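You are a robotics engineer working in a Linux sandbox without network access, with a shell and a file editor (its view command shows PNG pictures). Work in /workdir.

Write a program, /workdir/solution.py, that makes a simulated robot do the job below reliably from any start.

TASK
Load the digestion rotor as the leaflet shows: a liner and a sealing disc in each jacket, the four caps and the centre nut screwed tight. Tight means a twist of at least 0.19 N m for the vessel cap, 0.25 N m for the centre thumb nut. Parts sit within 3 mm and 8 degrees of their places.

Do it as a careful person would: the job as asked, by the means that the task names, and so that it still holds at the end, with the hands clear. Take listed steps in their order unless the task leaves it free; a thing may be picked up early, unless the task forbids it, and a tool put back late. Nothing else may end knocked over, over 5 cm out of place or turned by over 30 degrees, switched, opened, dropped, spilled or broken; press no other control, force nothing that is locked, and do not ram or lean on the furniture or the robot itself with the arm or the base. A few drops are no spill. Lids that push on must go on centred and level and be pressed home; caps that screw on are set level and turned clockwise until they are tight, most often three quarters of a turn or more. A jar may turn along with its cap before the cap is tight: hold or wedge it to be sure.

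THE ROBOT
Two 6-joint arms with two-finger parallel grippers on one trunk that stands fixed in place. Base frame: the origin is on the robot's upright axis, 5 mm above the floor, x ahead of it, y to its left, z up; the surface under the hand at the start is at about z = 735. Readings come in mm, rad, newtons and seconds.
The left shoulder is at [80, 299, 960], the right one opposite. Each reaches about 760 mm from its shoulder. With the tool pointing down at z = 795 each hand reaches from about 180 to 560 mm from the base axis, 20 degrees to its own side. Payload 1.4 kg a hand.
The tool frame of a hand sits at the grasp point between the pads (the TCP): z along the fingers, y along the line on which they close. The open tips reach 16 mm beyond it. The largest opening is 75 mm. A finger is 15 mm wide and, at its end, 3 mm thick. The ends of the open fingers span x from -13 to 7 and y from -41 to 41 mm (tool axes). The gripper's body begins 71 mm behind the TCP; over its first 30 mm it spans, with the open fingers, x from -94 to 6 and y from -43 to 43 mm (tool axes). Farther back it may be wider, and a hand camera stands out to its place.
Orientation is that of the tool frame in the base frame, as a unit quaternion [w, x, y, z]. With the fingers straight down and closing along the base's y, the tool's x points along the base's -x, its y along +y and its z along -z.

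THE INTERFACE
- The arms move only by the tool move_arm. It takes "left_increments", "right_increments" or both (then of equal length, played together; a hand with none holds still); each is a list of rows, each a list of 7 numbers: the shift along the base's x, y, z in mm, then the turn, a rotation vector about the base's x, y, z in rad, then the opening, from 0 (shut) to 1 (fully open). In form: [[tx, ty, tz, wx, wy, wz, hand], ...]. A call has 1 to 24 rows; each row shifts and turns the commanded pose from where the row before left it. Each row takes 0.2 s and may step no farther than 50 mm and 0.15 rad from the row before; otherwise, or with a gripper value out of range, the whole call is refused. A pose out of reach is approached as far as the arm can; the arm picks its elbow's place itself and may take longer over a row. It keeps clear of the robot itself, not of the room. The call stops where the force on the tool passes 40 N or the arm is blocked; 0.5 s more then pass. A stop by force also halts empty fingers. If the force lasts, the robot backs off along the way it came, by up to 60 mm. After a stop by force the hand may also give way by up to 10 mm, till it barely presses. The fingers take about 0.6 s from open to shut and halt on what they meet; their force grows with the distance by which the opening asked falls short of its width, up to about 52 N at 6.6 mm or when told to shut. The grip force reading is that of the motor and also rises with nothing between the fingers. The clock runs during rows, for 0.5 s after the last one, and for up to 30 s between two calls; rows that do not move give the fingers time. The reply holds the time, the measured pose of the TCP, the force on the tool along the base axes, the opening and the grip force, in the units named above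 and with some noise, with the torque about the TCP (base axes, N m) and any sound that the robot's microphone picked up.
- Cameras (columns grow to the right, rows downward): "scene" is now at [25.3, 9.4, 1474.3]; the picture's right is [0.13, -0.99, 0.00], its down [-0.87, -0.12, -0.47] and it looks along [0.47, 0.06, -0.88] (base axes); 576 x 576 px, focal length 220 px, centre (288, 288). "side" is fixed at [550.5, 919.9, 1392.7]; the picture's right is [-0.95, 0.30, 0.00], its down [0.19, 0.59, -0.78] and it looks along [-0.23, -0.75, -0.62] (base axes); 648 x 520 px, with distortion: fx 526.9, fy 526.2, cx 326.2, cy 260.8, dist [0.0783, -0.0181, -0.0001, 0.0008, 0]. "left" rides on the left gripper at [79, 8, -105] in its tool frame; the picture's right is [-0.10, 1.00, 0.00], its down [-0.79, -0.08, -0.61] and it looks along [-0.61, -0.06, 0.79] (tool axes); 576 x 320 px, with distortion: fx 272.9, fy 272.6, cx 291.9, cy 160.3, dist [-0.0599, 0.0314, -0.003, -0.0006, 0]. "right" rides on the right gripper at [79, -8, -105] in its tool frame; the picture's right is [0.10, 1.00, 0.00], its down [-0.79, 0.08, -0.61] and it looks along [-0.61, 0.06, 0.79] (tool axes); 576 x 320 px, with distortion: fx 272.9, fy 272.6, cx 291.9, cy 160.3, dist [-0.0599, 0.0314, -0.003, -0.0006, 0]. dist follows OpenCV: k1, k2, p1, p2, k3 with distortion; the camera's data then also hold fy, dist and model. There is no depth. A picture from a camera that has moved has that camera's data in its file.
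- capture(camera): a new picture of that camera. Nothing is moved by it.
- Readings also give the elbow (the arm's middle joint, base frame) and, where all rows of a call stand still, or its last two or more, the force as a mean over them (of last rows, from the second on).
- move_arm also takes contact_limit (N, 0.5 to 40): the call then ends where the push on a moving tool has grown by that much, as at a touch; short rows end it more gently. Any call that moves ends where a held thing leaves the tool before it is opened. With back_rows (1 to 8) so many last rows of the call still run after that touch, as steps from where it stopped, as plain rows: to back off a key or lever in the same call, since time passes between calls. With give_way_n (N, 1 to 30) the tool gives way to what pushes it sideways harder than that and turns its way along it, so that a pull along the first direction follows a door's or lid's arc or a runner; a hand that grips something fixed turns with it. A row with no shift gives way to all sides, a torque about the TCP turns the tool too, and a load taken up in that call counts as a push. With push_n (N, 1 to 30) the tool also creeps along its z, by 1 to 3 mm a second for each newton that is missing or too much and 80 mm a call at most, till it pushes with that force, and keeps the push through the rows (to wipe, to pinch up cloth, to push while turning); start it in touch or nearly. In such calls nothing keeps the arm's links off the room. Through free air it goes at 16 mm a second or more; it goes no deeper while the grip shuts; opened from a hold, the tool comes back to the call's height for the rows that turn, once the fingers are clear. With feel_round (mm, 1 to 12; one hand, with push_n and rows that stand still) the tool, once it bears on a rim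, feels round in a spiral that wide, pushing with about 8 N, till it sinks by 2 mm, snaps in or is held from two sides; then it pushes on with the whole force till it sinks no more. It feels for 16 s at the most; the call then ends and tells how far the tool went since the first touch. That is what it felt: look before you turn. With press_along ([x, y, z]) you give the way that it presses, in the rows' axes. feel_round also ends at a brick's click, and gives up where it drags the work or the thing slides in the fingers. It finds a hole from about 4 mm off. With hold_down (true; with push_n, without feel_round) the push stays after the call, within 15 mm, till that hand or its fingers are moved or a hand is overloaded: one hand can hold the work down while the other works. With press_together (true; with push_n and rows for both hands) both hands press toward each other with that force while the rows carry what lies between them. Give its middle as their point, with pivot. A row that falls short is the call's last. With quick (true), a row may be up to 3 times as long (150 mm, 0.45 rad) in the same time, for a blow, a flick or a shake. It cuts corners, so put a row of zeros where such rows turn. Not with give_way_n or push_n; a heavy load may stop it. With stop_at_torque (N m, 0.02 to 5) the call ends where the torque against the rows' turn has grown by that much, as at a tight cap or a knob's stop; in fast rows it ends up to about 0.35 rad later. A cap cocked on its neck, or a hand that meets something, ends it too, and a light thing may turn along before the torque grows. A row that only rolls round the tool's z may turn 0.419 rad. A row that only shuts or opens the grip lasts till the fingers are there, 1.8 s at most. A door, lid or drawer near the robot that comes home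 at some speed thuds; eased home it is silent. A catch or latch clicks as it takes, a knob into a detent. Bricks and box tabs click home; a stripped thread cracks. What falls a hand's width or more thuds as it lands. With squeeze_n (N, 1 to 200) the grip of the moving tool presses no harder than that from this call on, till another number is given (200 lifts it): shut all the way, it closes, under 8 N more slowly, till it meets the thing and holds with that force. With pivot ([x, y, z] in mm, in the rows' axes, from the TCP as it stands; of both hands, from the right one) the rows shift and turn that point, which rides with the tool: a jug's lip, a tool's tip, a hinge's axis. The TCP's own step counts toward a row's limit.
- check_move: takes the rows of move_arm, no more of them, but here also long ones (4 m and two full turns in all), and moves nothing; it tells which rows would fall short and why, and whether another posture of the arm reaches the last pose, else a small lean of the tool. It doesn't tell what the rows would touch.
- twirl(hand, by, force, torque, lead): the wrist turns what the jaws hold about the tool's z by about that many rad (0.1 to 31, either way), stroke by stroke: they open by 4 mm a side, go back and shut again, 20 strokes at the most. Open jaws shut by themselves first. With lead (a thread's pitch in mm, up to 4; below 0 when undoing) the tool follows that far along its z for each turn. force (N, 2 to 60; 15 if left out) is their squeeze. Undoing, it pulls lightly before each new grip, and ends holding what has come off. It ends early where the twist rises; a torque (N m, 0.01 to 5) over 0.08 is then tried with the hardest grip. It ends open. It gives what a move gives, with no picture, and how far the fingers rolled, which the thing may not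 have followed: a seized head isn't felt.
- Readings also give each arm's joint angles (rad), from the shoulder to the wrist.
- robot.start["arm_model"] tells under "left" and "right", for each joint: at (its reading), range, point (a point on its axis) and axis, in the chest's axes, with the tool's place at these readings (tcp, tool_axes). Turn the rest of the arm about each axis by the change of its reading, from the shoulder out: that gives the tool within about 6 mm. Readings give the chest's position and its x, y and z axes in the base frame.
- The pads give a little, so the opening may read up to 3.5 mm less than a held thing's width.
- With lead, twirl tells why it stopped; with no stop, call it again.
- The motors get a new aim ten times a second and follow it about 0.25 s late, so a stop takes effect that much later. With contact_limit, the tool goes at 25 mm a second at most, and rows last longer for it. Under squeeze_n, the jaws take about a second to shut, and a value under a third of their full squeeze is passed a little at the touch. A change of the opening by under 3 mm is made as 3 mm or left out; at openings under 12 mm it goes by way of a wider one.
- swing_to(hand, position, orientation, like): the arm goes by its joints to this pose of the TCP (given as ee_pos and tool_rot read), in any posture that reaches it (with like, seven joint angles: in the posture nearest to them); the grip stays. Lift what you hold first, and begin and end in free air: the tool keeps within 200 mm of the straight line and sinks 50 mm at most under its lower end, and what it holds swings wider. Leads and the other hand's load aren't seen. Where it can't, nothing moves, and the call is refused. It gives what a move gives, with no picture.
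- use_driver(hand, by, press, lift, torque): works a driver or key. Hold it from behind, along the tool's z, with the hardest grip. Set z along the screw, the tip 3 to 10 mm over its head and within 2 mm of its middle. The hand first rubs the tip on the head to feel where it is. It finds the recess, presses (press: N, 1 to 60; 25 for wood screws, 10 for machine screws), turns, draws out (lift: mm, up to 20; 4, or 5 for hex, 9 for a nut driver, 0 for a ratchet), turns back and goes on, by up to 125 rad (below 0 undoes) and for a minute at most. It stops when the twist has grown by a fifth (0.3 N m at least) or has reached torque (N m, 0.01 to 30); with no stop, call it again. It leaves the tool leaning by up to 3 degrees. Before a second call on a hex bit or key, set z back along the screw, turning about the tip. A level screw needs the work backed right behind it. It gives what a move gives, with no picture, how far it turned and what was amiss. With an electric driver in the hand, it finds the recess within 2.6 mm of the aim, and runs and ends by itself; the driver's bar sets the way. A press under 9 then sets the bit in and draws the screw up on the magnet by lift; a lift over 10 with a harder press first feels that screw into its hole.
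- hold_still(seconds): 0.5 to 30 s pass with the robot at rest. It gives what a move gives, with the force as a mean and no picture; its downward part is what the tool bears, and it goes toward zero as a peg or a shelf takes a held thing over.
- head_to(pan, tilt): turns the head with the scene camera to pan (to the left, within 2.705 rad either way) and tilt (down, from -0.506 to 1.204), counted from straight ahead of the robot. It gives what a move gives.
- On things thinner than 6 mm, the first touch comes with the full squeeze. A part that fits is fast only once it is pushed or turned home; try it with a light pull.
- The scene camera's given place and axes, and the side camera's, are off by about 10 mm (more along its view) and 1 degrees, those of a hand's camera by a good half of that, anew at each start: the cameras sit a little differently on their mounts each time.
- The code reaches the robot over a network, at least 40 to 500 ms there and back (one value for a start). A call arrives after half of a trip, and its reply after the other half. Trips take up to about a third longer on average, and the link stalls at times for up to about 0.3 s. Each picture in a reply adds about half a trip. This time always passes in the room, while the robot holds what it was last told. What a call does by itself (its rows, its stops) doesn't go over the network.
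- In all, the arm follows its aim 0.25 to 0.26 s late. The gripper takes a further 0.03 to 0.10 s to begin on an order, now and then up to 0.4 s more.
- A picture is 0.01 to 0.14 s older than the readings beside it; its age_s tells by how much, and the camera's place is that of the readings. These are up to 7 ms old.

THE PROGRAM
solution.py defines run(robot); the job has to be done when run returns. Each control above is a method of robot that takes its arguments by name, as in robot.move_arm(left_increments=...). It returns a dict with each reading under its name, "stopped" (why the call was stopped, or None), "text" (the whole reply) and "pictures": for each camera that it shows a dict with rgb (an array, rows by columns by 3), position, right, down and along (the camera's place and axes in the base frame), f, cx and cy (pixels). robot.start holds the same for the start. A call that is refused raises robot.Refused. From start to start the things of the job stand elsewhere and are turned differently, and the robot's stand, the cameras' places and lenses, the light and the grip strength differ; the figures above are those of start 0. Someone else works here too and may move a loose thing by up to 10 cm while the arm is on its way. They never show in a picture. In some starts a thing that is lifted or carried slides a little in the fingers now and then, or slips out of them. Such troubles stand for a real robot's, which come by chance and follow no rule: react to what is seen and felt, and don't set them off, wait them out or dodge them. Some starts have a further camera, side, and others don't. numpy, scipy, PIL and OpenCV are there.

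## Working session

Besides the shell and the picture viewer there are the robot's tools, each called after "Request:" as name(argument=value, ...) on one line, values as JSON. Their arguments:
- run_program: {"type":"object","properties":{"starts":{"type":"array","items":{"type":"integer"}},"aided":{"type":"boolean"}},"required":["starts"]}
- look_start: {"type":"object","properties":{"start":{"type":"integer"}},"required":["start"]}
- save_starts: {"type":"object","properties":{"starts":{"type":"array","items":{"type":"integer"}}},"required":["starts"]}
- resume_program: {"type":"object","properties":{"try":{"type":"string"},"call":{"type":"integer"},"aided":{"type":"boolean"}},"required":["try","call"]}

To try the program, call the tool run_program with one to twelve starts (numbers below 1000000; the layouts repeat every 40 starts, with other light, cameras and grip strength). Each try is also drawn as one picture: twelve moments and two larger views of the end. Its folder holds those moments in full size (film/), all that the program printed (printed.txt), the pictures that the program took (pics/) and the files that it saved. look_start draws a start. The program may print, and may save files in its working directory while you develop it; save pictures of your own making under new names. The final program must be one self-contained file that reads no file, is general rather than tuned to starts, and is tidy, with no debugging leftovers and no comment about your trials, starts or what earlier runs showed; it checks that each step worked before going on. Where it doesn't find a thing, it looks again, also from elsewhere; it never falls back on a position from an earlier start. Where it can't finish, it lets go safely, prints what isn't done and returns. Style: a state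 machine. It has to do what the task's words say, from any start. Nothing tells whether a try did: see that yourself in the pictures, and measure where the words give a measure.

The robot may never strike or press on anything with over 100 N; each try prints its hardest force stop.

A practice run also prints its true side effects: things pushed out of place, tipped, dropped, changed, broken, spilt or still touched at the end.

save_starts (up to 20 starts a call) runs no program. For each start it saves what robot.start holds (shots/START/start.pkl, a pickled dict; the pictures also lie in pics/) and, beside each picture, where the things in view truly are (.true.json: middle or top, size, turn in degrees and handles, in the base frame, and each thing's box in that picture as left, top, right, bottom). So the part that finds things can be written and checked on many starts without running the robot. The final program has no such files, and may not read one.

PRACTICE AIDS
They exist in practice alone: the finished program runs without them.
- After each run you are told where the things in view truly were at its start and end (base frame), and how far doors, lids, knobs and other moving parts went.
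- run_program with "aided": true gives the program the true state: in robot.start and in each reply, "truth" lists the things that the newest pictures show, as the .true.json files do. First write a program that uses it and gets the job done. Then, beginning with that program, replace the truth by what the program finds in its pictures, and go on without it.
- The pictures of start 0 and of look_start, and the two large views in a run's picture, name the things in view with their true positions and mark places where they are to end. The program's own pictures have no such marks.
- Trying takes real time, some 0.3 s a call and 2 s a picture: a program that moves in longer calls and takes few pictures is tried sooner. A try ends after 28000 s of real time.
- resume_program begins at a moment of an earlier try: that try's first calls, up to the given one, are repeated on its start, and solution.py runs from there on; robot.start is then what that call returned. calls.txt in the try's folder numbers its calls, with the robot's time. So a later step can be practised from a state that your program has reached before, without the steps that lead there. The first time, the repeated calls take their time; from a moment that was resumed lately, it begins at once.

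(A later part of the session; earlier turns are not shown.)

```bash
cd /workdir && wc -l src/*.py && cat build.sh && cat dev/ed.py && ls runs | tail -15
```

```text
   201 src/10_geometry.py
   135 src/20_belief.py
   137 src/30_things.py
   279 src/40_view.py
   391 src/50_world.py
   338 src/60_plan.py
   155 src/70_arm.py
   576 src/80_job.py
  2212 total
#!/bin/bash
# [T=dev/test file] ./build.sh [UNTIL expr] [RESUME tuple]
cd /workdir
cat src/*.py > dev/sol.py
( echo "import os; os.environ['OMP_NUM_THREADS']='1'; os.environ['OPENBLAS_NUM_THREADS']='1'"; cat dev/sol.py dev/dbg.py $T; echo "UNTIL='''${1:-False}'''"; echo "RESUME=${2:-None}"; echo "SNAP=True"; cat dev/hook.py ) > solution.py
[ -z "$T" ] && cp solution.py dev/hooked.py
true
import glob
def sub(old,new,count=1):
    hits=[f for f in glob.glob('/workdir/src/*.py') if old in open(f).read()]
    assert len(hits)==1,(len(hits),old[:80])
    s=open(hits[0]).read(); assert count==0 or s.count(old)==count,(s.count(old),old[:80])
    open(hits[0],'w').write(s.replace(old,new))
def block(start,end,new):
    hits=[f for f in glob.glob('/workdir/src/*.py') if start in open(f).read()]
    assert len(hits)==1,(len(hits),start)
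    s=open(hits[0]).read(); assert s.count(start)==1,start
    a=s.index(start); b=s.index(end,a+len(start)) if end else len(s)
    open(hits[0],'w').write(s[:a]+new+s[b:])
028_start84
028_start97
029_start3
029_start84
029_start97
030_start116
030_start123
030_start125
030_start126
030_start130
030_start132
030_start84
030_start88
030_start89
030_start97
```

```bash
cd /workdir && cat src/10_geometry.py src/20_belief.py src/30_things.py
```

```text
"""Load a digestion rotor: jackets, liners, sealing discs, caps, shield and centre nut.

Lengths are in mm and angles in rad. One Kalman filter holds the places of all things together
with the errors of both arms and all cameras; it is fed with the outlines seen in each picture.
A state machine (class Job) surveys the bench, then fetches, seats and checks one part at a time.
"""
import math
from collections import Counter, namedtuple

import cv2
import numpy as np
from scipy import ndimage
from scipy.spatial.transform import Rotation

PI = math.pi
EYE = np.eye(3)
SIDES = ('left', 'right')


# ---------------------------------------------------------------- geometry

def rotm(vector):
    return cv2.Rodrigues(np.asarray(vector, float))[0]


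def rotv(matrix):
    return Rotation.from_matrix(matrix).as_rotvec()


def rx(angle):
    c, s = math.cos(angle), math.sin(angle)
    return np.array([[1, 0, 0], [0, c, -s], [0, s, c]])


def ry(angle):
    c, s = math.cos(angle), math.sin(angle)
    return np.array([[c, 0, s], [0, 1, 0], [-s, 0, c]])


def rz(angle):
    c, s = math.cos(angle), math.sin(angle)
    return np.array([[c, -s, 0], [s, c, 0], [0, 0, 1]])


def up(height):
    return np.array([0.0, 0.0, height])


def norm(vector):
    return np.sqrt(np.sum(np.square(vector), axis=-1))


def unit(vector):
    return vector / (norm(vector)[..., None] + 1e-12)


def apart(a, b):
    """Level distance between two points."""
    return math.hypot(a[0] - b[0], a[1] - b[1])


def bearing(vector):
    return math.atan2(vector[1], vector[0])


def wrap(angle, period=2 * PI):
    return (angle + period / 2) % period - period / 2


def lean(R):
    """Angle between a frame's z axis and the vertical."""
    return math.acos(max(-1.0, min(1.0, R[2, 2])))


def circle(radius, z, count):
    angles = np.arange(count) * 2 * PI / count
    return np.c_[radius * np.cos(angles), radius * np.sin(angles), np.full(count, float(z))]


def grid(*axes):
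    return np.stack(np.meshgrid(*axes, indexing='ij'), -1).reshape(-1, len(axes)).astype(float)


def box_points(low, high, step):
    points = grid(*[np.linspace(a, b, math.ceil((b - a) / step) + 1) for a, b in zip(low, high)])
    return points[((points == low) | (points == high)).any(1)]


# ---------------------------------------------------------------- the robot's build

DOWN = np.diag([-1.0, 1.0, -1.0])
ARM_BASE = {'left': np.array([60.0, 300.0, 960.0]), 'right': np.array([60.0, -300.0, 960.0])}
UPPER_ARM, FOREARM, FOREARM_BEND, WRIST_LINK = 264.0, math.hypot(245, 60), math.atan2(60, 245), 74.0
WRIST_TO_TCP = np.array([44.0, 0.0, 166.3])
JOINT_LOW = np.array([-2.58, -1.535, 0.40, -1.535, -1.535, -2.059])
JOINT_HIGH = np.array([2.58, 2.059, 3.054, 1.535, 1.535, 2.059])
FULL_GAP = 75.0
GRIP_POINT = np.array([1.5, 0.0, 10.5])
BODY_COLUMNS = ((0, 0, 60, 1500), (65, 300, 66, 1010), (65, -300, 66, 1010))     # x, y, radius and top
CHEST_PLATE = (np.array([-150.0, -445.0, 795.0]), np.array([163.0, 445.0, 860.0]))


def tool_axes(yaw, tilt):
    """Fingers down, closing level and across the yaw, and pointing forward by the tilt."""
    return rz(yaw) @ ry(-tilt) @ DOWN


def tool_yaw(R):
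    return math.atan2(-R[0, 1], R[1, 1])


def link_ends(q):
    """Shoulder, elbow and the two wrist joints, from the arm's base."""
    swing, shoulder, elbow, wrist = q[:4]
    c, s, r, h = math.cos(swing), math.sin(swing), 20.0, 0.0
    points = [(r * c, r * s, h)]
    for length, angle in ((UPPER_ARM, shoulder), (FOREARM, shoulder + elbow - FOREARM_BEND),
                          (WRIST_LINK, shoulder + elbow + wrist)):
        r, h = r + length * math.sin(angle), h + length * math.cos(angle)
        points.append((r * c, r * s, h))
    return np.array(points)


def forward(q):
    """Pose of the TCP from the arm's base."""
    R = rz(q[0]) @ ry(q[1] + q[2] + q[3] - PI) @ rx(q[4]) @ rz(q[5]) @ DOWN
    return link_ends(q)[3] + R @ WRIST_TO_TCP, R


def inverse(p, R):
    """Joint angles for a pose of the TCP from the arm's base, or None beyond the reach."""
    wrist = p - R @ WRIST_TO_TCP
    swing = bearing(wrist)
    M = rz(-swing) @ R @ DOWN
    pitch = math.atan2(M[0, 2], M[2, 2])
    r = math.hypot(wrist[0], wrist[1]) - 20 + WRIST_LINK * math.sin(pitch)
    h = wrist[2] + WRIST_LINK * math.cos(pitch)
    cosine = (r * r + h * h - UPPER_ARM ** 2 - FOREARM ** 2) / (2 * UPPER_ARM * FOREARM)
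    if abs(cosine) > 1:
        return None
    bend = math.acos(cosine)
    shoulder = math.atan2(r, h) - math.atan2(FOREARM * math.sin(bend), UPPER_ARM + FOREARM * cosine)
    elbow = bend + FOREARM_BEND
    return np.array([swing, shoulder, elbow, pitch + PI - shoulder - elbow,
                     -math.asin(max(-1.0, min(1.0, M[1, 2]))), math.atan2(M[1, 0], M[1, 1])])


def jacobian(q):
    """Shift and turn of the TCP for a turn of each joint."""
    p, R = forward(q)
    columns = []
    for step in 1e-5 * np.eye(6):
        p1, R1 = forward(q + step)
        turn = R1 @ R.T
        columns.append(np.r_[p1 - p, turn[2, 1], turn[0, 2], turn[1, 0]] / 1e-5)
    return np.array(columns).T


def joint_margin(q):
    return -1.0 if q is None else float(min((q - JOINT_LOW).min(), (JOINT_HIGH - q).min()))


def gravity_load(q):
    """Each joint's load from the arm's weight, scaled by how far that joint gives."""
    pitch = q[1] + q[2] + q[3] - PI
    wrist = -(99 + 60 * math.cos(q[4])) * math.sin(pitch)
    elbow = wrist + 2.4 * FOREARM * math.sin(q[1] + q[2] - FOREARM_BEND)
    shoulder = elbow + 3.6 * UPPER_ARM * math.sin(q[1])
    return np.array([0, shoulder, elbow, 4 * wrist, -240 * math.sin(q[4]) * math.cos(pitch), 0]) * 9.81e-3


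def finger_points():
    points = []
    for z in np.r_[np.linspace(16, -55, 14), -62, -70]:
        rise = min(1.0, (16 - z) / 71)
        front, thick = -4 - 90 * rise, 3 + 22 * rise
        for x in np.linspace(front, 7, int((7 - front) / 6) + 2):
            points += [(x, 2 * rise, z), (x, thick, z)]
        for y in np.arange(2 * rise + 5, thick - 1, 5):
            points += [(front, y, z), (7, y, z)]
    return np.array(points)


FINGER = finger_points()
GRIPPER_BODY = np.vstack([box_points((-94, -43, -85), (6, 43, -66), 9),
                          box_points((-88, -30, -200), (-14, 30, -85), 15),
                          box_points((-14, -12, -116), (75, 12, -107), 12),
                          box_points((72, -22, -132), (103, 22, -100), 12),
                          box_points((-80, -95, -200), (-8, 95, -136), 24)])
FINGER_BACK = np.array([(7, 0, 17), (7, 3, 17), (7, 7, -12), (7, 24, -52), (7, 24, -75), (7, 0, -75)], float)
FINGER_INSIDE = np.array([(7, 0, 17), (-6, 0, 17), (-19, 0, 0), (-45, 0, -36), (-90, 0, -60), (7, 0, -75)], float)
FINGER_OUTLINES = (((7, 2.3, 12), (7, 6.6, -12), 1), ((7, 7.4, -14), (7, 21.4, -48), 1),
                   ((-8.2, 0, 12), (-18, 0, 0), -1), ((-20.8, 0, -4), (-33.5, 0, -24), -1))


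def hand_points(gap):
    """Points on the surface of the gripper, in the tool frame."""
    finger = FINGER + [0, gap / 2, 0]
    return np.vstack([finger, finger * [1, -1, 1], GRIPPER_BODY])


# ---------------------------------------------------------------- what is believed

class Belief:
    """The joint covariance of all uncertain frames; each frame keeps its own mean."""

    def __init__(self):
        self.cov = np.zeros((0, 0))
        self.members = []

    def enrol(self, member, sigma):
        first = len(self.cov)
        self.cov = np.pad(self.cov, (0, len(sigma)))
        self.cov[first:, first:] = np.diag(np.square(sigma))
        self.members.append(member)
        return slice(first, first + len(sigma))

    def means(self):
        return [member.mean() for member in self.members]

    def set_means(self, means, change):
        for member, mean in zip(self.members, means):
            member.set_mean(mean, change[member.slot])


class Frame:
    """An uncertain rigid pose within a parent frame."""

    def __init__(self, belief, parent, p, R, sigma):
        self.belief, self.parent, self.p, self.R = belief, parent, np.array(p, float), R
        self.slot = belief.enrol(self, sigma)

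    def parent_pose(self):
        return self.parent.pose() if self.parent else (np.zeros(3), EYE)

    def pose(self):
        p, R = self.parent_pose()
        return p + R @ self.p, R @ self.R

    def mean(self):
        return self.p, self.R

    def set_mean(self, mean, change):
        self.p, self.R = mean[0] + change[:3], rotm(change[3:]) @ mean[1]

    def own_motions(self):
        return np.eye(6)

    def motions(self):
        """How the frame shifts at the world's origin and turns with each number of the belief."""
        total = self.parent.motions() if self.parent else np.zeros((6, len(self.belief.cov)))
        axes, own = self.parent_pose()[1], self.own_motions()
        turn = axes @ own[3:]
        total[:, self.slot] = np.vstack([axes @ own[:3] + np.cross(self.pose()[0], turn.T).T, turn])
        return total

    def loosen(self, sigma, pivot=None):
        """Allow for a shift, and a turn about the pivot, both in the parent's axes."""
        spread = np.diag(np.array(sigma, float))
        if pivot is not None:
            spread[:3, 3:] = np.cross(spread[3:, 3:].T, self.p - pivot).T
        self.belief.cov[self.slot, self.slot] += spread @ spread.T

    def put(self, parent, p, R, sigma, pivot=None):
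        """Start afresh from a pose within a parent."""
        self.parent, self.p, self.R = parent, np.array(p, float), R
        self.belief.cov[self.slot, :] = 0
        self.belief.cov[:, self.slot] = 0
        self.loosen(sigma, pivot)

    def pose_in(self, other):
        (p, R), (origin, axes) = self.pose(), other.pose()
        return (p - origin) @ axes, axes.T @ R


class Tool(Frame):
    """The true TCP. Each joint is off its reading by an offset, sag, play and a local remainder."""
    SIGMA = np.array([[12, 12, 12, 50, 50, 50], [0, 1.2, 1.5, 2.5, 3, 0],
                      [1.5, .8, .8, 1, 1, 1], [1, 1, 1.2, 2.5, 2.5, 2.5]]) * 1e-3
    USUAL = np.array([[0, 0, 0, 0, 0, 0], [0, .6, .5, 2, 3.5, 0],
                      [-2.5, -1, -.5, -.5, -1, -.6], [0, 0, 0, 0, 0, 0]]) * 1e-3

    def __init__(self, belief, side, q):
        self.side, self.errors, self.q, self.play, self.gap = side, self.USUAL.copy(), q, np.zeros(6), FULL_GAP
        base = Frame(belief, None, ARM_BASE[side], EYE, [3, 3, 3, .006, .006, .003])
        super().__init__(belief, base, *forward(q), self.SIGMA.ravel())
        self.move(q, self.play)
        self.barred = []    # joint angles that the arm was stopped from reaching

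    @staticmethod
    def causes(q, play):
        return np.array([np.ones(6), gravity_load(q), play, np.ones(6)])

    def true_angles(self, q, play):
        return q + (self.errors * self.causes(q, play)).sum(0)

    def move(self, q, play):
        """Take new readings; the local remainder fades as the arm goes elsewhere."""
        kept = math.exp(-norm(q - self.q) / 1.5)
        rest = slice(self.slot.stop - 6, self.slot.stop)
        self.belief.cov[rest, :] *= kept
        self.belief.cov[:, rest] *= kept
        self.belief.cov[rest, rest] += np.diag((1 - kept ** 2) * self.SIGMA[3] ** 2)
        self.q, self.play = q, play
        self.set_mean(self.errors * [[1], [1], [1], [kept]], np.zeros(24))

    def mean(self):
        return self.errors

    def set_mean(self, mean, change):
        self.errors = mean + change.reshape(4, 6)
        self.p, self.R = forward(self.true_angles(self.q, self.play))

    def own_motions(self):
        joints = jacobian(self.true_angles(self.q, self.play))
        return np.hstack([joints * cause for cause in self.causes(self.q, self.play)])

    def trouble_at(self, q):
        """About how often the arm was stopped on its way to such joint angles."""
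        return sum(math.exp(-(norm(q - barred) / 0.3) ** 2) for barred in self.barred)

    def pose_at(self, q):
        """Where the TCP would truly be at these readings."""
        (origin, axes), (p, R) = self.parent_pose(), forward(self.true_angles(q, np.zeros(6)))
        return origin + axes @ p, axes @ R

    def solve(self, p, R):
        """The readings at which the TCP truly has this pose, or None."""
        origin, axes = self.parent_pose()
        angles = inverse((p - origin) @ axes, axes.T @ R)
        if angles is None:
            return None
        q = angles - self.errors[0]
        return q + angles - self.true_angles(q, np.zeros(6))


# ---------------------------------------------------------------- the things of the job

OTHER, WHITE, OCHRE, RED, BLUE, NAVY, BLACK, STEEL = range(8)
END, WALL, BORE = range(3)
HEX_NORMALS = circle(1, 0, 6)[:3, :2]


class Solid:
    """A round or six-sided prism along z. The bevels are those of its foot, its top and its bore's mouth."""

    def __init__(self, colour, radius, bottom, top, bore=0.0, bevels=(0, 0, 0), six_sided=False, at=(0, 0)):
        self.colour, self.radius, self.bottom, self.top = colour, radius, bottom, top
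        self.bore, self.six_sided, self.at = bore, six_sided, np.array([at[0], at[1], 0.0])
        if six_sided:
            outward, slide = np.repeat(circle(1, 0, 6), 6, 0), np.tile(np.linspace(-.45, .45, 6), 6)[:, None]
        else:
            outward, slide = circle(1, 0, 72 if radius > 40 else 28 if radius > 11 else 12), 0
        along = np.cross(up(1), outward)
        rims = [(radius, bottom, 1, -1, bevels[0]), (radius, top, 1, 1, bevels[1])]
        rims += [(bore, bottom, -1, -1, 0), (bore, top, -1, 1, bevels[2])] if bore else []
        self.corners = np.vstack([r * (outward + slide * along) + up(z) for r, z, _, _, _ in rims])
        self.wall_cuts = np.vstack([bevel * out * outward for _, _, out, _, bevel in rims])
        self.end_cuts = np.repeat([up(bevel * end) for _, _, _, end, bevel in rims], len(outward), 0)
        self.tangents = np.tile(along, (len(rims), 1))

    def crossing(self, eye, rays, radius):
        """Where rays enter and leave the endless prism of this radius."""
        if self.six_sided:
            start, rate = HEX_NORMALS @ eye[:2], rays[:, :2] @ HEX_NORMALS.T + 1e-12
            a, b = (-radius - start) / rate, (radius - start) / rate
            return np.minimum(a, b).max(1), np.maximum(a, b).min(1)
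        a, b = rays[:, 0] ** 2 + rays[:, 1] ** 2 + 1e-12, rays[:, :2] @ eye[:2]
        square = b * b - a * (eye[:2] @ eye[:2] - radius ** 2)
        root = np.sqrt(np.maximum(square, 0))
        return np.where(square > 0, (-b - root) / a, np.inf), np.where(square > 0, (root - b) / a, -np.inf)

    def hit(self, eye, rays):
        """Distance along each ray and the face that it meets."""
        eye = eye - self.at
        a, b = (self.bottom - eye[2]) / (rays[:, 2] + 1e-12), (self.top - eye[2]) / (rays[:, 2] + 1e-12)
        near, far = np.minimum(a, b), np.maximum(a, b)
        enter, leave = self.crossing(eye, rays, self.radius)
        distance, face = np.maximum(near, enter), np.where(enter > near, WALL, END)
        if self.bore:
            bore_enter, bore_leave = self.crossing(eye, rays, self.bore)
            within = (bore_enter < distance) & (distance < bore_leave)
            distance, face = np.where(within, bore_leave, distance), np.where(within, BORE, face)
        return np.where((distance < np.minimum(far, leave)) & (distance > 0), distance, np.inf), face

    def outline(self, eye):
        """Points on the rims and sides as seen from the eye, without and with the bevels, and their tangents."""
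        eye = eye - self.at
        facing_wall, facing_end = (((eye - self.corners) * cuts).sum(1) for cuts in (self.wall_cuts, self.end_cuts))
        on_end = (facing_wall * facing_end < 0) & (abs(facing_wall) > abs(facing_end))
        rims = self.corners - np.where(on_end[:, None], self.wall_cuts, self.end_cuts)
        if self.six_sided:
            angles, radius = (np.arange(6) + .5) * PI / 3, self.radius / math.cos(PI / 6)
        else:
            half = math.acos(min(1.0, self.radius / max(1e-6, math.hypot(eye[0], eye[1]))))
            angles, radius = bearing(eye) + np.array([-half, half]), self.radius
        count = int(np.clip((self.top - self.bottom) / 3, 2, 14))
        angle, z = grid(angles, self.bottom + (self.top - self.bottom) * (np.arange(count) + .5) / count).T
        sides = np.c_[radius * np.cos(angle), radius * np.sin(angle), z]
        return (np.vstack([self.corners, sides]) + self.at, np.vstack([rims, sides]) + self.at,
                np.vstack([self.tangents, np.tile(up(1), (len(z), 1))]))


SOCKETS = np.array([(39.0, 39.0, 0), (-39.0, 39.0, 0), (-39.0, -39.0, 0), (39.0, -39.0, 0)])
ROTOR_SOLIDS = [Solid(WHITE, 88, 3.6, 16, 0, (0, 2, 0)), Solid(WHITE, 10.1, 16, 124.8), Solid(STEEL, 4.5, 124.8, 161.3)] + \
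               [Solid(NAVY, 23, 16, 31.8, 17.9, (0, 0, 2), True, socket) for socket in SOCKETS]

# body: the prism that a search looks for; grip and width: where the fingers take the part;
# entry and seat: height of its foot over the bench where it first meets its place, and where it rests.
Kind = namedtuple('Kind', 'name count height radius body solids grip width entry seat')
ROTOR = Kind('rotor', 1, 162, 88, ROTOR_SOLIDS[0], ROTOR_SOLIDS, 0, 0, 0, 0)
JACKET = Kind('jacket', 4, 80, 20, Solid(OCHRE, 19, 0, 80),
              [Solid(OCHRE, 17.7, 0, 17.8, six_sided=True), Solid(OCHRE, 18.75, 17.8, 80, 14.6, (0, 0, 1.2))],
              70, 36.5, 32, 16)
LINER = Kind('liner', 4, 72, 17.3, Solid(WHITE, 14.8, 0, 72),
             [Solid(WHITE, 14.55, 0, 62, 11.45, (0.6, 0, 0)), Solid(WHITE, 17.3, 62, 72, 11.45, (0, 0.2, 1.4)),
              Solid(WHITE, 11.5, 0, 4)], 68, 33, 96, 34)
DISC = Kind('sealing disc', 4, 18, 16.5, Solid(RED, 16.5, 9.5, 18),
            [Solid(WHITE, 11.3, 0, 9.5, 0, (1.4, 0, 0)), Solid(RED, 16.5, 9.5, 18, 0, (0, 0.6, 0))],
            17, 31.7, 106, 96.5)
CAP = Kind('cap', 4, 38, 24.5, Solid(BLUE, 24, 0, 38),
           [Solid(BLUE, 24.35, 0, 38, 18.5, (1.4, 1.9, 0)), Solid(BLUE, 20, 31, 37.9)], 31, 47.5, 114.5, 94)
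SHIELD = Kind('shield', 1, 24, 76, Solid(OCHRE, 76, 0, 6),
              [Solid(OCHRE, 76, 0, 6.2, 0, (0, 0.5, 0)), Solid(WHITE, 19.1, 6.2, 24.2, 5.25, (0, 0.7, 0.4))],
              16, 37.2, 162, 125)
NUT = Kind('centre nut', 1, 24, 19, Solid(BLACK, 19, 6, 24),
           [Solid(BLACK, 8, 0, 6), Solid(BLACK, 19, 6, 24, 5.1, (0, 0.6, 0.2))], 15, 36.5, 162, 157)
LEAFLET_ORDER = (JACKET, LINER, DISC, CAP, SHIELD, NUT)


class Thing(Frame):
    """The rotor or a part. Its parent is the bench, the thing that it sits on or the tool that holds it."""

    def __init__(self, belief, kind):
        super().__init__(belief, None, np.zeros(3), EYE, np.zeros(6))
        self.kind = kind
        self.support = 0.0      # share of its outline that the last picture of it confirmed
        self.seen_in = None     # the last picture that confirmed it
        self.certain = False    # seen too well to be something else
        self.flats_known = False

    def centre(self):
        p, R = self.pose()
        return p + R[:, 2] * self.kind.height / 2

    def bound(self):
        return math.hypot(self.kind.radius, self.kind.height / 2) + 1

    def rides_on(self, base):
        return self is base or isinstance(self.parent, Thing) and self.parent.rides_on(base)

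    def upright(self):
        return lean(self.pose()[1]) < 0.3


def cast(things, eye, rays):
    """For each ray the distance, colour and face of what it meets first."""
    nearest, colour, face = np.full(len(rays), np.inf), np.full(len(rays), OTHER), np.full(len(rays), END)
    for thing in things:
        offset = thing.centre() - eye
        close = np.flatnonzero(offset @ offset - (rays @ offset) ** 2 < thing.bound() ** 2)
        if not len(close):
            continue
        p, R = thing.pose()
        local_eye, local_rays = (eye - p) @ R, rays[close] @ R
        for solid in thing.kind.solids:
            distance, met = solid.hit(local_eye, local_rays)
            first = distance < nearest[close]
            index = close[first]
            nearest[index], colour[index], face[index] = distance[first], solid.colour, met[first]
    return nearest, colour, face
```

```bash
cd /workdir && cat src/40_view.py
```

```text
# ---------------------------------------------------------------- pictures

def ramp(value, low, high):
    return np.clip((value - low) / (high - low), 0, 1)


def picture_pose(picture):
    axes = np.array([picture['right'], picture['down'], picture['along']]).T
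    return np.array(picture['position'], float), Rotation.from_matrix(axes).as_matrix()


class View:
    """A picture with its lens, its camera's frame, and how well each pixel matches each colour."""

    def __init__(self, picture, camera, tools, bench_z):
        self.camera = camera
        self.raw = np.asarray(picture['rgb'])
        self.height, self.width = self.raw.shape[:2]
        self.focal = np.array([picture['f'], picture.get('fy', picture['f'])])
        self.middle = np.array([picture['cx'], picture['cy']]) - 0.5
        self.distortion = np.array(picture.get('dist', np.zeros(5)), float)
        self.eye, self.axes = camera.pose()
        self.tools = tools
        self.mask_robot()
        self.rgb = self.balanced(bench_z)
        self.likeness = self.classify(cv2.GaussianBlur(self.rgb, (0, 0), 0.6))

    def project(self, points):
        local = (points - self.eye) @ self.axes
        depth = np.maximum(local[..., 2], 1e-3)
        x, y = np.clip(local[..., 0] / depth, -20, 20), np.clip(local[..., 1] / depth, -20, 20)
        k1, k2, p1, p2, k3 = self.distortion
        r2 = np.minimum(x * x + y * y, 2.0)
        gain = 1 + r2 * (k1 + r2 * (k2 + r2 * k3)) + 2 * p1 * y + 2 * p2 * x
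        return np.stack([x * gain + p2 * r2, y * gain + p1 * r2], -1) * self.focal + self.middle

    def rays(self, pixels):
        level = (np.asarray(pixels, float).reshape(-1, 1, 2) - self.middle) / self.focal
        level = cv2.undistortPoints(level, EYE, self.distortion).reshape(-1, 2)
        return unit(np.c_[level, np.ones(len(level))] @ self.axes.T)

    @staticmethod
    def sample(image, pixels, beyond=0.0):
        flat = np.clip(pixels, -9, 9999).astype(np.float32).reshape(-1, 2)
        sheet = np.resize(flat, (len(flat) // 512 + 1, 512, 2))
        values = cv2.remap(image, sheet, None, cv2.INTER_LINEAR, borderValue=beyond)
        return values.reshape((-1,) + image.shape[2:])[:len(flat)].reshape(pixels.shape[:-1] + image.shape[2:])

    def mm_per_pixel(self, points):
        return norm(points - self.eye) / self.focal[0]

    def paint(self, mask, points, hull=True):
        points = points[(points - self.eye) @ self.axes[:, 2] > 15]
        if len(points) > 2:
            pixels = self.project(points).round().astype(np.int32)
            cv2.fillPoly(mask, [cv2.convexHull(pixels) if hull else pixels], 1.0)

    def mask_robot(self):
        """Mark where the robot hides the bench (hidden) and where it hides a held part (covered)."""
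        hidden, covered = np.zeros((2, self.height, self.width), np.float32)
        self.paint(hidden, box_points(*CHEST_PLATE, 40) + [10, 0, 0])
        dark = cv2.blur(self.raw[..., 1], (3, 3)) < 0.7 * np.median(self.raw[..., 1])
        hidden = cv2.morphologyEx(hidden * dark, cv2.MORPH_OPEN, np.ones((17, 17)))
        for tool in self.tools:
            p, R = tool.pose()
            for sign in (1, -1):
                back, inside = [(face + [0, tool.gap / 2, 0]) * [1, sign, 1] @ R.T + p
                                for face in (FINGER_BACK, FINGER_INSIDE)]
                if tool is self.camera.parent:
                    self.paint(covered, back, False)
                    self.paint(hidden, inside, False)
                else:
                    self.paint(hidden, np.vstack([back, inside]))
            if tool is self.camera.parent:
                self.paint(covered, box_points((-20, -45, -90), (7, 45, -58), 20) @ R.T + p)
                continue
            self.paint(hidden, GRIPPER_BODY @ R.T + p)
            joints = link_ends(tool.q) + ARM_BASE[tool.side]
            ball = 48 * unit(box_points((-1, -1, -1), (1, 1, 1), 1))
            for a, b in zip(joints, joints[1:]):
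                self.paint(hidden, np.vstack([ball + a + (b - a) * share for share in np.linspace(0, 1, 5)]))
        self.covered = cv2.dilate(covered, np.ones((3, 3)))
        self.hidden = cv2.dilate(np.maximum(hidden, covered), np.ones((7, 7)))
        for mask in (self.covered, self.hidden):
            mask[:4], mask[-4:], mask[:, :4], mask[:, -4:] = 1, 1, 1, 1

    def balanced(self, bench_z):
        """The picture with its brightness and colour cast set by the bench top."""
        rgb, bench = self.raw.astype(np.float32), np.array([100, 112, 122], np.float32)
        pixels = grid(np.arange(6, self.width, 6), np.arange(6, self.height, 6))
        rays = self.rays(pixels)
        spots = self.eye + rays * ((bench_z - self.eye[2]) / np.minimum(rays[:, 2], -1e-3))[:, None]
        colours = self.sample(rgb, pixels) + 1
        blueness = np.log(colours[:, 2] / colours[:, 0])
        plain = (abs(spots[:, 0] - 480) < 320) & (abs(spots[:, 1]) < 750) & (abs(blueness - 0.2) < 0.17) & \
                (colours[:, 1] > 45) & (colours[:, 1] < 185) & (self.sample(self.hidden, pixels) < 0.5)
        if plain.sum() < 40:
            return rgb
        level = np.percentile(colours[plain, 1], 40)
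        tint = np.median(colours[plain] / colours[plain, 1:2], 0)
        return rgb * (np.clip(bench / bench[1] / tint, 0.88, 1.14) * np.clip(108 / level, 0.6, 1.8)).astype(np.float32)

    @staticmethod
    def classify(rgb):
        red, green, blue = np.log(rgb + 6).transpose(2, 0, 1)
        warmth, redness, light = red - blue, red - green, rgb[..., 1]
        grey = ramp(warmth, -0.17, -0.09) * ramp(warmth, 0.30, 0.18)
        reddish = ramp(redness - 0.62 * warmth, -0.03, 0.08)
        likeness = {WHITE: grey * ramp(light, 70, 115),
                    OCHRE: ramp(warmth, 0.22, 0.45) * ramp(redness, 0.03, 0.12) * (1 - reddish),
                    RED: ramp(redness, 0.15, 0.4) * reddish,
                    BLUE: ramp(warmth, -0.40, -0.62),
                    NAVY: ramp(warmth, -0.28, -0.45),
                    BLACK: ramp(light, 98, 74) * ramp(abs(warmth), 0.22, 0.12)}
        likeness[STEEL] = grey
        return {colour: np.ascontiguousarray(image, np.float32) for colour, image in likeness.items()}

    def mask_of(self, things, margin):
        """The pixels that the robot or these things account for."""
        mask = self.hidden.copy()
        for thing in things:
            p, R = thing.pose()
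            for solid in thing.kind.solids:
                ends = (solid.bottom - margin / 2, solid.top + margin / 2)
                self.paint(mask, np.vstack([circle(solid.radius + margin, z, 16) + solid.at for z in ends]) @ R.T + p)
        return mask

    def shows(self, colour, points, mask):
        """Mean likeness over the last axis of the points, and the share of them that is not masked."""
        pixels = self.project(points)
        clear = 1 - self.sample(mask, pixels, 1.0)
        return (self.sample(self.likeness[colour], pixels) * clear).sum(-1) / (clear.sum(-1) + 0.5), clear.mean(-1)

    def match(self, kind, feet, axes, mask):
        """How much it looks as if a part had its foot and its axis so, for many such poses."""
        body = kind.body
        sight = feet + axes * (body.bottom + body.top) / 2 - self.eye
        across = unit(np.cross(axes, sight))
        away = np.cross(across, axes) * -np.sign((sight * axes).sum(-1, keepdims=True) + 1e-9)
        levels = np.linspace(body.bottom + 1, body.top - 1, 4)
        inner = np.vstack([circle(0.75 * body.radius, z, 8) for z in levels])
        arc = circle(1, 0, 8)[1:4]
        rim = np.vstack([np.tile([(1, 0, 0), (-1, 0, 0)], (4, 1)), arc, -arc])
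        rim_levels = np.r_[np.repeat(levels, 2), [body.top + 3] * 3, [body.bottom - 3] * 3]
        frames = np.stack([across, away, axes + 0 * across], 1)
        radius = body.radius + np.maximum(4, 2 * norm(sight) / self.focal[0])
        outer = rim * radius[:, None, None] + rim_levels[:, None] * up(1)
        filled, visible = self.shows(body.colour, feet[:, None] + inner @ frames, mask)
        spilt, _ = self.shows(body.colour, feet[:, None] + outer @ frames, mask)
        return (filled - 0.8 * spilt) * ramp(visible, 0.15, 0.6)


class Outline:
    """Points on the visible edges of a frame, and where a view shows these edges."""

    def __init__(self, view, frame, points, tangents, colours, darker):
        self.view, self.frame, self.points, self.tangents = view, frame, points, tangents
        self.colours, self.darker = colours, darker
        self.found, self.normals, self.trust = np.zeros((len(points), 2)), None, np.zeros(len(points))

    @staticmethod
    def trace(view, frame, points, tangents):
        p, R = frame.pose()
        placed = points @ R.T + p
        pixels = view.project(placed)
        along = unit(view.project(placed + 0.2 * tangents @ R.T) - pixels)
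        return placed, pixels, np.c_[along[:, 1], -along[:, 0]]

    @classmethod
    def of_thing(cls, view, thing, scene):
        """The outline of a thing together with all that sits on it."""
        pieces = []
        for member in (other for other in scene if other.rides_on(thing)):
            (p, R), (at, axes) = member.pose(), member.pose_in(thing)
            for solid in member.kind.solids:
                corners, points, tangents = solid.outline((view.eye - p) @ R)
                pieces.append((corners @ axes.T + at, points @ axes.T + at, tangents @ axes.T))
        corners, points, tangents = (np.vstack(column) for column in zip(*pieces))
        placed, pixels, normals = cls.trace(view, thing, corners, tangents)
        mask = view.covered if thing.parent is view.camera.parent else view.hidden
        index = np.flatnonzero(view.sample(mask, pixels, 1.0) < 0.5)
        if not len(index):
            return cls(view, thing, points[index], tangents[index], np.zeros((0, 2), int), np.zeros(0))
        probes = pixels[index, None] + np.array([-2, -0.3, 0.3, 2])[:, None] * normals[index, None]
        depth, colour, face = (column.reshape(-1, 4) for column in cast(scene, view.eye, view.rays(probes)))
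        nearer, slack = norm(placed[index] - view.eye)[:, None] - depth[:, 1:3], 2 + 2 * view.mm_per_pixel(placed[index])
        bore, alike = face == BORE, colour[:, :-1] == colour[:, 1:]
        darker = (bore[:, 2:].all(1) * 1.0 - bore[:, :2].all(1)) * (bore[:, 1] != bore[:, 2]) * alike[:, 1]
        clean = ((alike == [True, False, True]).all(1) | (darker != 0)) & (nearer.max(1) < 9 + slack) & (nearer.min(1) < slack)
        return cls(view, thing, points[index[clean]], tangents[index[clean]], colour[clean, 1:3], darker[clean])

    @classmethod
    def of_fingers(cls, view, tool):
        points, tangents, outward = [], [], []
        for sign in (1, -1):
            for a, b, side in FINGER_OUTLINES:
                line = (np.linspace(a, b, 10) + [0, tool.gap / 2, 0]) * [1, sign, 1]
                points.append(line)
                tangents.append(np.tile(unit(line[1] - line[0]), (10, 1)))
                outward.append(np.tile([0, sign * side, 0], (10, 1)))
        points, tangents = np.vstack(points), np.vstack(tangents)
        _, pixels, normals = cls.trace(view, tool, points, tangents)
        beside = cls.trace(view, tool, points + np.vstack(outward), tangents)[1]
        leaving = ((beside - pixels) * normals).sum(1) > 0
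        colours = np.where(leaving[:, None], [BLACK, OTHER], [OTHER, BLACK])
        return cls(view, tool, points, tangents, colours, np.where(leaving, -1.0, 1.0))

    def quality(self, step, before, after):
        """How well a step in colour between two pixels suits each edge; the edges run along the first axis."""
        like = np.zeros((2, 2) + before.shape[:-1])
        for side in (0, 1):
            for colour in set(self.colours[:, side]) - {OTHER}:
                rows = self.colours[:, side] == colour
                like[side][:, rows] = self.view.sample(self.view.likeness[colour], np.array([before[rows], after[rows]]))
        first, second = self.colours[:, :1], self.colours[:, 1:]
        fits_before = np.where(first == OTHER, 1 - 0.75 * like[1, 0], 0.15 + 0.85 * like[0, 0])
        fits_after = np.where(second == OTHER, 1 - 0.75 * like[0, 1], 0.15 + 0.85 * like[1, 1])
        fits = np.where(first == second, 0.6 * np.maximum(fits_before, fits_after), fits_before * fits_after)
        return ramp(norm(step), 0.35, 1.6) * fits * (self.darker[:, None] * step.sum(-1) <= 0)

    def scan(self, shifts, blur):
        """How well the outline suits the view, give or take so many pixels, after each of these shifts."""
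        view = self.view
        placed, _, normals = self.trace(view, self.frame, self.points, self.tangents)
        pixels = view.project(placed[:, None] + shifts)
        before, after = pixels - blur * normals[:, None], pixels + blur * normals[:, None]
        step = np.sqrt(view.sample(view.rgb, after) + 10) - np.sqrt(view.sample(view.rgb, before) + 10)
        return self.quality(step, before, after).mean(0)

    def search(self, reach):
        """Look across each edge, this many pixels either way, for the step between its two colours."""
        view = self.view
        _, pixels, normals = self.trace(view, self.frame, self.points, self.tangents)
        offsets = np.arange(-reach - 2.5, reach + 2.51, 0.5)
        lines = pixels[:, None] + offsets[:, None] * normals[:, None]
        along = np.c_[-normals[:, 1], normals[:, 0]][:, None]
        profile = np.sqrt(sum(view.sample(view.rgb, lines + k * along) for k in (-1, 0, 1)) / 3 + 10)
        step = profile[:, 6:-2] - profile[:, 2:-6]
        strength = norm(step)
        quality = self.quality(step, lines[:, :-8], lines[:, 8:])[:, 1:-1]
        quality *= (strength[:, 1:-1] >= strength[:, 2:]) & (strength[:, 1:-1] > strength[:, :-2])
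        offsets = offsets[5:-5]
        best = (quality * np.sqrt(np.minimum(strength[:, 1:-1], 4)) * np.exp(-0.5 * (offsets / reach) ** 2)).argmax(1)
        rows = np.arange(len(best))
        a, b, c = (strength[rows, best + k] for k in range(3))
        shift = offsets[best] + np.clip(0.25 * (a - c) / np.minimum(a - 2 * b + c, -1e-6), -0.25, 0.25)
        self.found, self.normals = pixels + shift[:, None] * normals, normals
        self.trust = ramp(quality[rows, best], 0.05, 0.5)

    def misses(self):
        p, R = self.frame.pose()
        return ((self.found - self.view.project(self.points @ R.T + p)) * self.normals).sum(1)

    def slopes(self):
        """How far each edge moves in the picture with a shift or turn of the frame against the camera."""
        p, R = self.frame.pose()
        placed = self.points @ R.T + p
        moved = self.view.project(placed[:, None] + 0.01 * EYE) - self.view.project(placed)[:, None]
        by_shift = (moved * self.normals[:, None]).sum(-1) / 0.01
        return np.c_[by_shift, np.cross(placed, by_shift)]

    def support(self):
        """The share of the outline that the view bears out."""
        return float(np.mean(np.minimum(1, 2.5 * self.trust) * ramp(abs(self.misses()), 1.8, 0.9)))

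    def correct(self, prior, change, tolerance):
        """One round of the iterated Kalman update. Returns the change from the prior and the new covariance."""
        belief, view = self.frame.belief, self.view
        misses, slopes = self.misses(), self.slopes()
        weights = self.trust / (1 + (misses / tolerance) ** 2) ** 2
        weights = weights / (0.45 ** 2 * (1 + weights.sum() / 15))
        relative = self.frame.motions() - view.camera.motions()
        information, spread = slopes.T * weights @ slopes, belief.cov @ relative.T
        gain = spread @ np.linalg.inv(np.eye(6) + information @ relative @ spread)
        change = gain @ (slopes.T @ (weights * misses) + information @ relative @ change)
        belief.set_means(prior, change)
        view.eye, view.axes = view.camera.pose()
        learnt = gain @ information @ spread.T
        return change, belief.cov - (learnt + learnt.T) / 2
```

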